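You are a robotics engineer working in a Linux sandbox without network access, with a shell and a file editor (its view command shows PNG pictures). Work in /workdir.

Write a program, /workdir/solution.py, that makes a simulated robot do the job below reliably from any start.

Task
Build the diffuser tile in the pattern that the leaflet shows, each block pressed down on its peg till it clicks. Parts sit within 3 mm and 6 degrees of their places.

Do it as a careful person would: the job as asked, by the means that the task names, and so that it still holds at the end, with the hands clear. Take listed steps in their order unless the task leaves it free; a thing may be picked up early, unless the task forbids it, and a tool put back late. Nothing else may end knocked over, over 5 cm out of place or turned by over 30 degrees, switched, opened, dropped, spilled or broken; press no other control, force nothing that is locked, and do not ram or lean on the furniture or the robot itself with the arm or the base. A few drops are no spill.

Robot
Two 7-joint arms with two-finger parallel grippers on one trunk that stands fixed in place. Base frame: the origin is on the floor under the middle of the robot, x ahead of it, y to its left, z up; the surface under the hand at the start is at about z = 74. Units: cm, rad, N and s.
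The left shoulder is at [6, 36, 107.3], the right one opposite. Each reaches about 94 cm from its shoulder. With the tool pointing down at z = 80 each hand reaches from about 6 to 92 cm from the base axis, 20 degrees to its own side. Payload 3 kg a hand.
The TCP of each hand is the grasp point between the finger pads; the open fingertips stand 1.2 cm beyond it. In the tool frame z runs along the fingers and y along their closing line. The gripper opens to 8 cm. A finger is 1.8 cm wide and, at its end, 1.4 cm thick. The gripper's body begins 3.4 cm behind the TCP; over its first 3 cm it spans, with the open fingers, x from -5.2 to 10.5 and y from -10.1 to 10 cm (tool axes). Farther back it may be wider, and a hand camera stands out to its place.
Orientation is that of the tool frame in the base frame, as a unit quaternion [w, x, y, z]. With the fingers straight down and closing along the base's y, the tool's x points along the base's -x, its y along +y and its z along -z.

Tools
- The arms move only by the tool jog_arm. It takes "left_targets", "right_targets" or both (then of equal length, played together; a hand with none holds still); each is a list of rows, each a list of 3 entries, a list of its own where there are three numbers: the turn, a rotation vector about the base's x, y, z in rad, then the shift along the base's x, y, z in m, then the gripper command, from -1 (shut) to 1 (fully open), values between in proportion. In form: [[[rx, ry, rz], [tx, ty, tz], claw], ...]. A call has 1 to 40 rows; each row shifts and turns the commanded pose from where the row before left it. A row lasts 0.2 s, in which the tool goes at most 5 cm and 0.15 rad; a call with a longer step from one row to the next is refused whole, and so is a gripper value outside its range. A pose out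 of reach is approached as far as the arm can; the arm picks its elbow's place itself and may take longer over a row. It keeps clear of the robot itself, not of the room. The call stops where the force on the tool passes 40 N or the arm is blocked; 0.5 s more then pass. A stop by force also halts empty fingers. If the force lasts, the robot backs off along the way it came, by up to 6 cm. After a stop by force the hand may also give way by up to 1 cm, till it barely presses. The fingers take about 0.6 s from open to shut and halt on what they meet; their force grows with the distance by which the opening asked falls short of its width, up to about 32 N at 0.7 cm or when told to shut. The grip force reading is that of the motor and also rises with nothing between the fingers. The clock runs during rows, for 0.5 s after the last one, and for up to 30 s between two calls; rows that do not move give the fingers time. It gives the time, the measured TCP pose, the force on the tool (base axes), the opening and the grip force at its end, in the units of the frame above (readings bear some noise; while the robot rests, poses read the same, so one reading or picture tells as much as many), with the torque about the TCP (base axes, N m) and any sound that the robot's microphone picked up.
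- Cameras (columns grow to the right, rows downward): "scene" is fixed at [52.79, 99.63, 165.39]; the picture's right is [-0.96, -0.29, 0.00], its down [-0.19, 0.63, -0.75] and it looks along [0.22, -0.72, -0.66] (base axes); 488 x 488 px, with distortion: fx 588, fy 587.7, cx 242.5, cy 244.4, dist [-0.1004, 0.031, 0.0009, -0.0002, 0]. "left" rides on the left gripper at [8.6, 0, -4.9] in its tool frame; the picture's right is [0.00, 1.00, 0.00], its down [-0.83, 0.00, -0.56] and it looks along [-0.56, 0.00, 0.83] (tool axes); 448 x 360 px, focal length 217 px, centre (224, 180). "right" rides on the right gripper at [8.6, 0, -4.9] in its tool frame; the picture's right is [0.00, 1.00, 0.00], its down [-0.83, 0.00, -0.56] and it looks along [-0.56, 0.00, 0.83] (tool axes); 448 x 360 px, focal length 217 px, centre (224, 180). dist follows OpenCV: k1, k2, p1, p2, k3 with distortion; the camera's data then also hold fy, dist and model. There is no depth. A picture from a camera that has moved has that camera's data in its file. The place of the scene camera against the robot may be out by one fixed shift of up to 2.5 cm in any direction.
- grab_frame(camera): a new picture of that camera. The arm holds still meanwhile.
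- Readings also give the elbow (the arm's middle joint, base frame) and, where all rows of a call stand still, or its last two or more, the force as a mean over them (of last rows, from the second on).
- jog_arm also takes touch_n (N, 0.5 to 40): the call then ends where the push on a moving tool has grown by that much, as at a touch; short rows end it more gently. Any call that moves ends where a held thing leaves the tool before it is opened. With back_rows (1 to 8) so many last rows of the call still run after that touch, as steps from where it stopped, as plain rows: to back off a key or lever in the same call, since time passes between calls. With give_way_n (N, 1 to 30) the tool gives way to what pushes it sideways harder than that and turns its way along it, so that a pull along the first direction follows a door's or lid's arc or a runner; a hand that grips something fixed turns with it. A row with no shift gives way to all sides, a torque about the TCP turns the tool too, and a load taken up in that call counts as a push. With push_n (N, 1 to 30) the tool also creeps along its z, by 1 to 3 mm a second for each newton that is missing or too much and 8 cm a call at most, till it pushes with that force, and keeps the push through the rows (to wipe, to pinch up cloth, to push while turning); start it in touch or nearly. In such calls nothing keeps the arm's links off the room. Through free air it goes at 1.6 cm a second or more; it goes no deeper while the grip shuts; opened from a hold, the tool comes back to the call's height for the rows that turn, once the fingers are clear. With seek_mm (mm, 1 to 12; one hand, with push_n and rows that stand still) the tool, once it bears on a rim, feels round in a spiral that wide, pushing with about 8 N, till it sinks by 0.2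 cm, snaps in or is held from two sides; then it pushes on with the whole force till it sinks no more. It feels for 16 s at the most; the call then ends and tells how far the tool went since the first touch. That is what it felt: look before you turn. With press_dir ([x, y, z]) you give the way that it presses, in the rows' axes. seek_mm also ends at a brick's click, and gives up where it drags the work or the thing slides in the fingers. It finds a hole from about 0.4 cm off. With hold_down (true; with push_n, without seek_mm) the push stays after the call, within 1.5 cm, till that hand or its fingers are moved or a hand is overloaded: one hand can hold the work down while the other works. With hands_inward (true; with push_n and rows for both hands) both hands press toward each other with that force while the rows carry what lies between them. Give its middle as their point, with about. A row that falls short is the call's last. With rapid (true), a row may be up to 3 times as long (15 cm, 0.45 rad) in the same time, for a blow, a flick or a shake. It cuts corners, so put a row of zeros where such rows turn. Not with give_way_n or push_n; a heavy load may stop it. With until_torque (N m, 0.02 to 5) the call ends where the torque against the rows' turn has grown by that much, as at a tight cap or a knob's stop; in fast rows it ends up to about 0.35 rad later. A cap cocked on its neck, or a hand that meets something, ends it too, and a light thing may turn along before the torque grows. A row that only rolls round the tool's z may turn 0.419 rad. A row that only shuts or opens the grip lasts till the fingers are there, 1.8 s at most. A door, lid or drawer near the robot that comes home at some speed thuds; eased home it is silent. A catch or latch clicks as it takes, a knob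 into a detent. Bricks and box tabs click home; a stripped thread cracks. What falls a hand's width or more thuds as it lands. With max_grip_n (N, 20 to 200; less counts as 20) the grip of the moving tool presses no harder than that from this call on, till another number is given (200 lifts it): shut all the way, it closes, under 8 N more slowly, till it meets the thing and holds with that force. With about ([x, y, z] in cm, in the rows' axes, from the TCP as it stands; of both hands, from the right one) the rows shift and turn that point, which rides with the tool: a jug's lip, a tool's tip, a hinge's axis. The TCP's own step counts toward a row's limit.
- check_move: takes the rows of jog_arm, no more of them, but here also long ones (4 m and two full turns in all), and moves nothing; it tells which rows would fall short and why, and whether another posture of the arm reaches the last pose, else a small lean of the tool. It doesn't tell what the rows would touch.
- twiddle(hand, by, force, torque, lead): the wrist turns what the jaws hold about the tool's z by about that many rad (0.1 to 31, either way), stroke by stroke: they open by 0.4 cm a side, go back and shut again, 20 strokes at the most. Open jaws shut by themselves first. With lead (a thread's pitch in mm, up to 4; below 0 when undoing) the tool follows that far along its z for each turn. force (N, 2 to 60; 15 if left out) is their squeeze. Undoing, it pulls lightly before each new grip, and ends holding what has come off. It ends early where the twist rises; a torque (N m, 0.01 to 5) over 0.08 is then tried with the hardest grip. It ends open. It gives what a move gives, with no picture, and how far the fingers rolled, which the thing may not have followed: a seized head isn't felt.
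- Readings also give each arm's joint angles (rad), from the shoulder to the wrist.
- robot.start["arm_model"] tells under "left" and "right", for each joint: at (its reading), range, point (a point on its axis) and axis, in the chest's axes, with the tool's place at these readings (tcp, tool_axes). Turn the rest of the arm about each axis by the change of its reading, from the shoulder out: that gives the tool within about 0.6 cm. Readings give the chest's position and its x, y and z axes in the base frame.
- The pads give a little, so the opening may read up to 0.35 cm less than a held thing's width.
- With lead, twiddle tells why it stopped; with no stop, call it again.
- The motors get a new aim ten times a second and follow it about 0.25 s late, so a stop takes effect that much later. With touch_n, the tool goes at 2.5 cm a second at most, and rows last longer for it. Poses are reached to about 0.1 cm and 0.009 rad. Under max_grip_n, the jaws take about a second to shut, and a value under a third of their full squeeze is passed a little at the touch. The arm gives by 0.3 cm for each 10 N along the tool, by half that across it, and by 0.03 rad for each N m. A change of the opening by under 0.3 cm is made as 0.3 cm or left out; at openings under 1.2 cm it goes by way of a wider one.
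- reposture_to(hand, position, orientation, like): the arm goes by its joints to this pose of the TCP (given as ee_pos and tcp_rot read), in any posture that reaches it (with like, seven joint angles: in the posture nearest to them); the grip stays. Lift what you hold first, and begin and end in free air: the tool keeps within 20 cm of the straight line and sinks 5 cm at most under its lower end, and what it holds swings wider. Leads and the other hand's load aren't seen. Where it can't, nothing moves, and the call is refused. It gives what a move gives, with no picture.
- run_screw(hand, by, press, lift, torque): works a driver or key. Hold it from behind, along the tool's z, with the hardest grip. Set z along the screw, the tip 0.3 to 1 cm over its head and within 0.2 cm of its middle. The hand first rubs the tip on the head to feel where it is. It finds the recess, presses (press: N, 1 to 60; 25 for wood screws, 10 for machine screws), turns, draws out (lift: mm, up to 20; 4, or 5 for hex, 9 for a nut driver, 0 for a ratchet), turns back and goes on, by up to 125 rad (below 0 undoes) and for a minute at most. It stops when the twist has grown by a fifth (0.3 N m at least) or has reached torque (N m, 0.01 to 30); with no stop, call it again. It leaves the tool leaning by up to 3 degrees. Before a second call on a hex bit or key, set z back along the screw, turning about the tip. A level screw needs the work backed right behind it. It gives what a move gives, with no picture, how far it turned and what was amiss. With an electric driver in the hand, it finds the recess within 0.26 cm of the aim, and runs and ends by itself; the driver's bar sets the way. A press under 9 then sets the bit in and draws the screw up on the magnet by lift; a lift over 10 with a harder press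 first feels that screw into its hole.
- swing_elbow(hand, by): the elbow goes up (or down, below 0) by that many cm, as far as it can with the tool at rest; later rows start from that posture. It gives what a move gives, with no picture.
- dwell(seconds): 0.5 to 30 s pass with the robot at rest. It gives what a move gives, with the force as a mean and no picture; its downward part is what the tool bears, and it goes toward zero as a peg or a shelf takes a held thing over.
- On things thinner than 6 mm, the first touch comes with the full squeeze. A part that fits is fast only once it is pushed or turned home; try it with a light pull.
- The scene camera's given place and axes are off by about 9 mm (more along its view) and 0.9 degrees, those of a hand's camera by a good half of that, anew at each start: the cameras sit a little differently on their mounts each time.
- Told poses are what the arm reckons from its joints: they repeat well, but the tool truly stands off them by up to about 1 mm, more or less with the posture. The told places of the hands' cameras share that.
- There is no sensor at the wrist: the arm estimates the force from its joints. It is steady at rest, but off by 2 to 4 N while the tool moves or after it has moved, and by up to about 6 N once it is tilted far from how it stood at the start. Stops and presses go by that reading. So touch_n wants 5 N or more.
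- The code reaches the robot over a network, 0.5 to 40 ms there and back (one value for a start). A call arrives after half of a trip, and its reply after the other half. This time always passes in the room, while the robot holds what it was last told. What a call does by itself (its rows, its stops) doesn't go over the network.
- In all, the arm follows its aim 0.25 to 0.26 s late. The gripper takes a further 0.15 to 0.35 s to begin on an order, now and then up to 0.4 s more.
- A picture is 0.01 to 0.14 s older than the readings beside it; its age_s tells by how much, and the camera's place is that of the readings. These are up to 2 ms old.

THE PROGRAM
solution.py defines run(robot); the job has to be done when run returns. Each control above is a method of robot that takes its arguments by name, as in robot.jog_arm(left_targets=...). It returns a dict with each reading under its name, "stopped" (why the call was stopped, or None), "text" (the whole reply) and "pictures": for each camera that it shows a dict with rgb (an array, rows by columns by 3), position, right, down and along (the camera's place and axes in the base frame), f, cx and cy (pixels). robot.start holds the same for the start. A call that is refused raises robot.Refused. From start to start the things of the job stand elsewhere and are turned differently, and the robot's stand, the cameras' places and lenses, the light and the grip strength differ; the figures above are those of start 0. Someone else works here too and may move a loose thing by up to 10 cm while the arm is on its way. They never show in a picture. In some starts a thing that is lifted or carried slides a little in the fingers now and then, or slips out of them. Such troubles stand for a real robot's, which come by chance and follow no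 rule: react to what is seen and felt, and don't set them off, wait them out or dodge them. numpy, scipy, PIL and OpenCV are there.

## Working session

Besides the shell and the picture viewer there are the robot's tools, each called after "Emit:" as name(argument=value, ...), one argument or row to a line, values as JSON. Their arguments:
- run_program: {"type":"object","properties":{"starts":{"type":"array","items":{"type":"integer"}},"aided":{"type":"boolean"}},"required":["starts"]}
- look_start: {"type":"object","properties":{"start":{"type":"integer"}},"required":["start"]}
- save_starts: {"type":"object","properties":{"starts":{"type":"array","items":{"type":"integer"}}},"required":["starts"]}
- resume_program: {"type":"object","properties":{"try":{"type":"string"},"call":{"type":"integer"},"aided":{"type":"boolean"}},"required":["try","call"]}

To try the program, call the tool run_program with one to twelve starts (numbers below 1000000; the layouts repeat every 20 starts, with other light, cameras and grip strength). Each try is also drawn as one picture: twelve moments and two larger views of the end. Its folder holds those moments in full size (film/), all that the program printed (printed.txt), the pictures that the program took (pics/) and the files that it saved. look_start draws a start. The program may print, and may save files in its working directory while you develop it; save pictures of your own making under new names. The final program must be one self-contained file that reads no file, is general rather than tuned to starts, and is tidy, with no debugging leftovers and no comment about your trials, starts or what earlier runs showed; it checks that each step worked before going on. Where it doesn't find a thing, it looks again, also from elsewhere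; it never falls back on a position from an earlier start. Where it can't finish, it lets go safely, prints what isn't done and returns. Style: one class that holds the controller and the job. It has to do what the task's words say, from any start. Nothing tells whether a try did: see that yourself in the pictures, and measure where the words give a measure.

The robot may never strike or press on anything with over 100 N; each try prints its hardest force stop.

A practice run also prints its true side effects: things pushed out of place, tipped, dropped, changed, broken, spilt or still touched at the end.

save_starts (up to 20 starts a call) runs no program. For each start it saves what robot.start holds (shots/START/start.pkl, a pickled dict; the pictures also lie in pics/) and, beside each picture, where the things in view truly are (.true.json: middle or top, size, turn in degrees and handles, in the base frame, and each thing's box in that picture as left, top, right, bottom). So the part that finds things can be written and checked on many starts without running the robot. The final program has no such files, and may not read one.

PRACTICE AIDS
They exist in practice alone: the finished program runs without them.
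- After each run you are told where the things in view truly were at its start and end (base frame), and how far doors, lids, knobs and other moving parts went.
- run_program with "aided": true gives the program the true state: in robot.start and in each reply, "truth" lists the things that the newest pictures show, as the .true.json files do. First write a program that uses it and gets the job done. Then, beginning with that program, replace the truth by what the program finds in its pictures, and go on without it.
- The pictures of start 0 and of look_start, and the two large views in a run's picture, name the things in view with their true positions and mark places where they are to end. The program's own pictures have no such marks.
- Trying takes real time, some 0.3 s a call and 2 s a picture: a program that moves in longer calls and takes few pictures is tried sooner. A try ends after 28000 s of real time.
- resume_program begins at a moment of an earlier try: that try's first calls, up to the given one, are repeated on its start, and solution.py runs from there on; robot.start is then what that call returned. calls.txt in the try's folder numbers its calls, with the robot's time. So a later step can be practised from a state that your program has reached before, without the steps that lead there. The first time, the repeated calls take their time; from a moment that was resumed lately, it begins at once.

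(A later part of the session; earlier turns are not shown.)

```bash
cd /workdir && awk 'length > 119 {print FILENAME":"FNR": "$0}' src/[0-9]*.py | cut -c1-220; grep -n '{[a-z_.\[\]0]*kind[^}]*} block' src/[0-9]*.py | cut -c1-160
```

```text
src/00_head.py:41: INKS = {"birch": (0.15, 0.27, -0.29), "cedar": (0.89, 0.08, -0.61), "oak": (0.37, 0.78, -0.39), "walnut": (0.3, -0.06, -1.35)}
src/10_motion.py:73:         """Poses from start to end, that many for each row; the wrist goes the way round that it can, and begins first."""
src/10_motion.py:86:             if np.linalg.norm(np.diff([start[0]] + [pose[0] for pose in poses[fine - 1::fine]], axis=0), axis=1).max() < 4.9:
src/10_motion.py:115:         if self.held[hand] and (self.reading[hand + "_width"] < WIDTH - 1 or "left the tool" in str(self.reading["stopped"])):
src/10_motion.py:170:             up, over = (self.within_reach(hand, self.raised(end, max(height - end[0][2], 0)), min(self.slack(hand, end), LEAST_SLACK))
src/10_motion.py:206:         way = [(np.append(stop[0][:2], height), stop[1]) for k, stop in enumerate(stops) for height in heights[k:k + 2]]
src/10_motion.py:209:         return way if gaps.min() > max(min(1.0, gaps[0] - 0.1, gaps[-1] - 0.1), 0.5) and self.reaches(hand, way) else None
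src/20_geometry.py:31:         axes = np.concatenate([rows_a, rows_b, np.where(sizes > 0.02, crossed / np.maximum(sizes, 0.02), rows_a[:, :1])], 1)
src/20_geometry.py:41:         """The room that a held block takes up, allowing for it to slide down; more if it is not known how it is held."""
src/20_geometry.py:53:             parts += self.hand_boxes(pose, opening) + [self.box(wrist, (7.5, 7.5, 5.5)), self.box(forearm, (6, 6, 5.5))]
src/20_geometry.py:76:         return self.block(kind, self.plate.centre + self.plate.rotation @ self.cell_offset(cell) + UP * LENGTH[kind] / 2,
src/20_geometry.py:89:         """What a hand must keep clear of.  While the blocks' places are in doubt, that is a layer as tall as they are."""
src/20_geometry.py:92:         ground = self.box(self.plate.centre - UP * PLATE_THICK, [100, 100, 0 if self.surveyed else max(LENGTH.values()) + 2])
src/20_geometry.py:93:         pegs = [self.on_plate(self.cell_offset(cell), [PEG_HALF, PEG_HALF, PEG_HEIGHT]) for cell in self.open_cells(*LENGTH)]
src/20_geometry.py:121:                  for part in self.hand_boxes(pose, self.reading[hand + "_width"]) + self.load_boxes(self.held[hand], pose)]
src/20_geometry.py:128:         ahead, aside = (np.linspace(-half, half, int(2 * half / spacing) + 1) for half in self.board.half[:2] - 0.8 * WIDTH)
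src/30_vision.py:104:                 point, way, normal_a, normal_b = np.tensordot(turns[some], outline.astype(np.float32), (2, 2)).transpose(3, 1, 0, 2)
src/30_vision.py:145:         return Record(points=outline[seen, 0], normal=normal, pixel=pixel + np.where(weight > 0, shift, 0)[:, None] * normal,
src/40_plate.py:20:                 if parent >= 0 and 12 < cv2.contourArea(dot) < 2000 and 2 < cv2.contourArea(contours[parent]) / cv2.contourArea(dot) < 8:
src/40_plate.py:22:                     if corners is not None and all(np.linalg.norm(corners.mean(0) - other.mean(0)) > 4 for other in found):
src/40_plate.py:37:             trials = [(eye + (square.mean(0) - eye) * (1 - rise / (eye[2] - square[0, 2])), self.turn((yaw + turn) * UP))
src/40_plate.py:55:             return self.camera(view, numbers[:6]), (plate.centre + numbers[6:9], self.turn(numbers[9] * UP) @ plate.rotation)
src/40_plate.py:121:         numbers, support, count = self.fit_edges([view], self.outline(edges, 0.3), place, np.array([0.1, 0.1, 0.003, 0.005]),
src/45_leaflet.py:24:             return np.log(cv2.remap(view.smooth, pixels, None, cv2.INTER_LINEAR, borderMode=cv2.BORDER_REPLICATE)[0] + 8)
src/45_leaflet.py:33:             misfit = {kind: np.linalg.norm((np.array([red - green, green - blue, red]) - ink) * [1, 1, 0.6]) for kind, ink in INKS.items()}
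src/45_leaflet.py:73:             corners.append(np.linalg.solve(sum(across), sum(a @ self.camera(plan.view)[0] for a, plan in zip(across, plans))))
src/45_leaflet.py:79:         return self.box(np.mean(corners, axis=0) + axes @ [-1.5 * size, 0.8 * size, 0], [2.4 * size, 1.7 * size, 1.0], axes)
src/50_blocks.py:5:         return self.box(centre, np.array([WIDTH, WIDTH, LENGTH[kind]]) / 2, rotation, kind=kind, **{"moves": 0, "doubtful": False, **more})
src/50_blocks.py:15:             fit = {name: (1 + (((colour - mean) / spread) ** 2).sum(-1) / 8) ** -5 for name, (mean, spread) in COLOURS.items()}
src/50_blocks.py:39:         inner = np.array(list(itertools.product((-1, 1), (-1, 1), (-1, -0.33, 0.33, 1)))) * (self.block(kind, UP, None).half - 0.4)
src/50_blocks.py:43:         scores[likely] = self.edge_scores(scene, self.block_outline(kind, 1.1), centres[likely], rotations[likely], blur)[0]
src/50_blocks.py:51:         numbers, support, count = self.fit_edges(scene.views, self.block_outline(block.kind, 0.35), place, np.array(spread),
src/50_blocks.py:54:         return self.block(block.kind, centre, rotation, moves=block.moves, doubtful=block.doubtful, support=support * min(count / 40, 1),
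src/50_blocks.py:61:         centres = centres[self.colour_scores(scene, kind, centres[:, None] + np.outer([0, LENGTH[kind] / 2 - 0.5], UP)) > 0.4]
src/50_blocks.py:78:         free = self.gaps([self.box(place, np.zeros(3)) for place in places], scene.solids).min(1) > 1 if len(places) else []
src/50_blocks.py:84:         angles = np.column_stack([random.uniform(0, 2 * np.pi, count), tilts + np.outer(random.random(count) < 0.7, [np.pi / 2, 0])])
src/50_blocks.py:87:         for keep, step, blur in ((400, 0.5, 4), (250, 0.4, 3), (150, 0.3, 3), (100, 0.25, 2), (60, 0.2, 2), (40, 0.12, 1)):
src/50_blocks.py:125:         return [kind for kind in LENGTH if len(self.open_cells(kind)) > sum(block.kind == kind for block in self.loose)]
src/50_blocks.py:148:         ring = np.array([(x, y, 0) for x, y in itertools.product((-1, -0.5, 0, 0.5, 1), repeat=2) if abs(x) != abs(y) and 1 in (abs(x), abs(y))])
src/50_blocks.py:157:             if facing > 0 and self.inside(view, pixels).all() and self.first_hit(eye, sight, self.fingers(view) + scene.solids).min() > 1:
src/50_blocks.py:158:                 colours = np.log(cv2.remap(view.smooth, np.float32(pixels)[None], None, cv2.INTER_LINEAR) + 6).reshape(3, -1, 3)
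src/50_blocks.py:165:         """The block that the pictures show near the given one, whichever way its hole points; None if there is none."""
src/50_blocks.py:167:         best = max(found + [self.refine_block(scene, block, FALLEN)], key=lambda block: self.agreement(scene, block) + block.score)
src/50_blocks.py:169:             turned = [self.block(block.kind, best.centre, best.rotation @ self.turn(axis * np.pi / 2)) for axis in np.eye(3)]
src/50_blocks.py:170:             best = max((self.refine_block(scene, block, FALLEN) for block in turned), key=lambda block: self.agreement(scene, block))
src/50_blocks.py:199:         self.loose.append(max(seen, flipped, key=lambda way: self.hole_sign(scene, way) + way.rotation[:, 2] @ expected / 2))
src/50_blocks.py:205:         views = [self.look_from(hand, (self.plate.centre + shift + [ahead, SIDE[hand] * aside, 24], self.attitude(0, lean * DEG)))
src/50_blocks.py:237:             distances = max((solid.centre - centre) @ turned[:, 0] + solid.half[0] for solid in scene.solids) + np.arange(0.6, 15, 0.1)
src/50_blocks.py:238:             scores = self.edge_scores(scene, line, centre + np.outer(distances, turned[:, 0]), np.tile(turned, (len(distances), 1, 1)), 1)[0]
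src/50_blocks.py:244:         return self.edge_scores(scene, self.block_outline(block.kind, 1.1), block.centre[None], block.rotation[None], 2)[1][0]
src/50_blocks.py:256:         fitted = max((self.refine_block(scene, start, NUDGED) for start in starts), key=lambda block: self.agreement(scene, block))
src/50_blocks.py:275:         """Sets the held block's pose in the tool's frame as the picture shows it; it may have slid between the pads."""
src/50_blocks.py:281:                 return self.camera(view), (position + rotation @ (centre + numbers[:3]), rotation @ self.turn(numbers[3:]) @ turned)
src/50_blocks.py:283:             numbers, support, _ = self.fit_edges([view], outline, place, np.array([0.3, 0.05, 0.3, 1e-4, freedom, 1e-4]), [], (6, 4, 2.5, 2))
src/50_blocks.py:284:             return self.block(held.kind, centre + numbers[:3], self.turn(numbers[3:]) @ turned, moves=held.moves, support=support)
src/50_blocks.py:289:         scores = self.edge_scores(self.scene([view], []), self.block_outline(held.kind, 0.8), position + centres @ rotation.T,
src/60_plan.py:49:         slack, room = min(self.slack(hand, pose), self.slack(hand, self.backed(pose, rise))), self.heading(hand, pose)[1]
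src/60_plan.py:60:         return np.min([self.clearances(hand, [self.backed(pose, back) for pose in poses], opening, obstacles) for back in (0, 2.5)], 0)
src/60_plan.py:82:         blocks, cells, holds = [block for block in self.loose if block.kind == kind], self.open_cells(kind), self.top_holds(kind)
src/60_plan.py:88:                 for (hand, k), (cost, quarter) in self.grips(block, holds, PICKING, self.obstacles(block, *gone, *without)).items():
src/60_plan.py:94:                             table[row, column] = Record(block=block, hand=hand, held=holds[k], quarter=quarter, cell=cells[column], opening=PICKING)
src/60_plan.py:109:         room = np.min([np.linalg.norm((spots - solid.centre)[:, :2], axis=1) for solid in self.solids(*gone)], 0).clip(0, 14)
src/60_plan.py:128:         rests = [(tumbles, self.turn(yaw * DEG * UP) @ self.plate.rotation @ self.turn([0, -tumbles * np.pi / 2, 0]) @ roll)
src/60_plan.py:132:                 target = self.block(held.kind, spot, rotation, doubtful=tumbles > 0 or held.rotation[2, 2] > -0.85, moves=held.moves + 1)
src/60_plan.py:134:                 overhang = abs((spot - self.board.centre) @ self.board.rotation) + abs(self.board.rotation.T @ rotation) @ target.half - self.board.half
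src/60_plan.py:136:                     choices += [Record(cost=cost + 20 * tumbles, tumbles=tumbles, target=target, quarter=quarter) for quarter in range(4)]
src/60_plan.py:138:         costs = self.pose_costs(hand, poses, self.width(held) + LITTLE_PLAY, obstacles, 6, margin) + [choice.cost for choice in choices]
src/60_plan.py:160:                 choice = self.placement_after(hand, self.pose_for(holds[k], block, table[hand, k][1]), holds[k], block, *without)
src/60_plan.py:162:                     return Record(block=block, hand=hand, held=holds[k], quarter=table[hand, k][1], cell=None, opening=PICKING)
src/60_plan.py:166:         """The block in the frame of a tool whose fingers have closed on it, to that width; its faces turn to the pads."""
src/60_plan.py:170:             rotation = Rotation.align_vectors([0, np.sign(rotation[1, k]), 0], rotation[:, k])[0].as_matrix() @ rotation
src/60_plan.py:174:         """The clearest pose, a little askew if need be, in which the fingers close along the y of the block's axes given.
src/60_plan.py:179:         numbers = np.sin(self.random.uniform(-1.5, 1.5, (1500, 4))) * [0, *limits[1:]] + np.outer(self.random.uniform(0, 2 * np.pi, 1500), [1, 0, 0, 0])
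src/60_plan.py:191:             numbers = np.vstack([best, np.repeat(best, 15, 0) + self.random.normal(0, step, (15 * len(best), 4)) * [0.5, 0.25, 1, 1]])
src/60_plan.py:205:                 if gap > 0.15 and self.placement_after(hand, pose, self.gripped(block, pose, width), block, margin=0.1):
src/60_plan.py:215:         """The next move: of a block that is astray, else of one of this kind; failing that, of one that is in the way."""
src/60_plan.py:229:         wanted = astray or [block for block in self.loose if block.kind == kind] + [self.seat(cell) for cell in self.open_cells(kind)]
src/70_job.py:8:         choices = [(block, self.pose_for(self.hold(block.kind, 0, UP * (block.half[2] + FINGER_TIP), 0), block, quarter))
src/70_job.py:70:             if self.pose_costs(hand, [goal], self.width(self.held[hand]) + LITTLE_PLAY, self.obstacles(), 6, 1)[0] == np.inf:
src/70_job.py:100:             if self.settle(hand, self.above(hand, goal, 2, 0.8), held.centre - held.rotation[:, 2] * held.half[2]) and self.find_peg(hand, goal):
src/70_job.py:109:         """Lowers the held block, feeling round for the peg if it comes to rest on top of it; tells whether it is on."""
src/70_job.py:164:         holds = [self.hold(block.kind, angle, UP * (block.half[2] + FINGER_TIP), abs(angle) / 10) for angle in range(-25, 26, 5)]
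src/70_job.py:178:         for hand in sorted(set(HANDS) - set(self.circles), key=lambda hand: np.linalg.norm(self.plate.centre - self.shoulder(hand))):
src/70_job.py:258:             print("The tile is built." + (f"  No click was heard from {len(self.silent)} of its blocks." if self.silent else ""))
```

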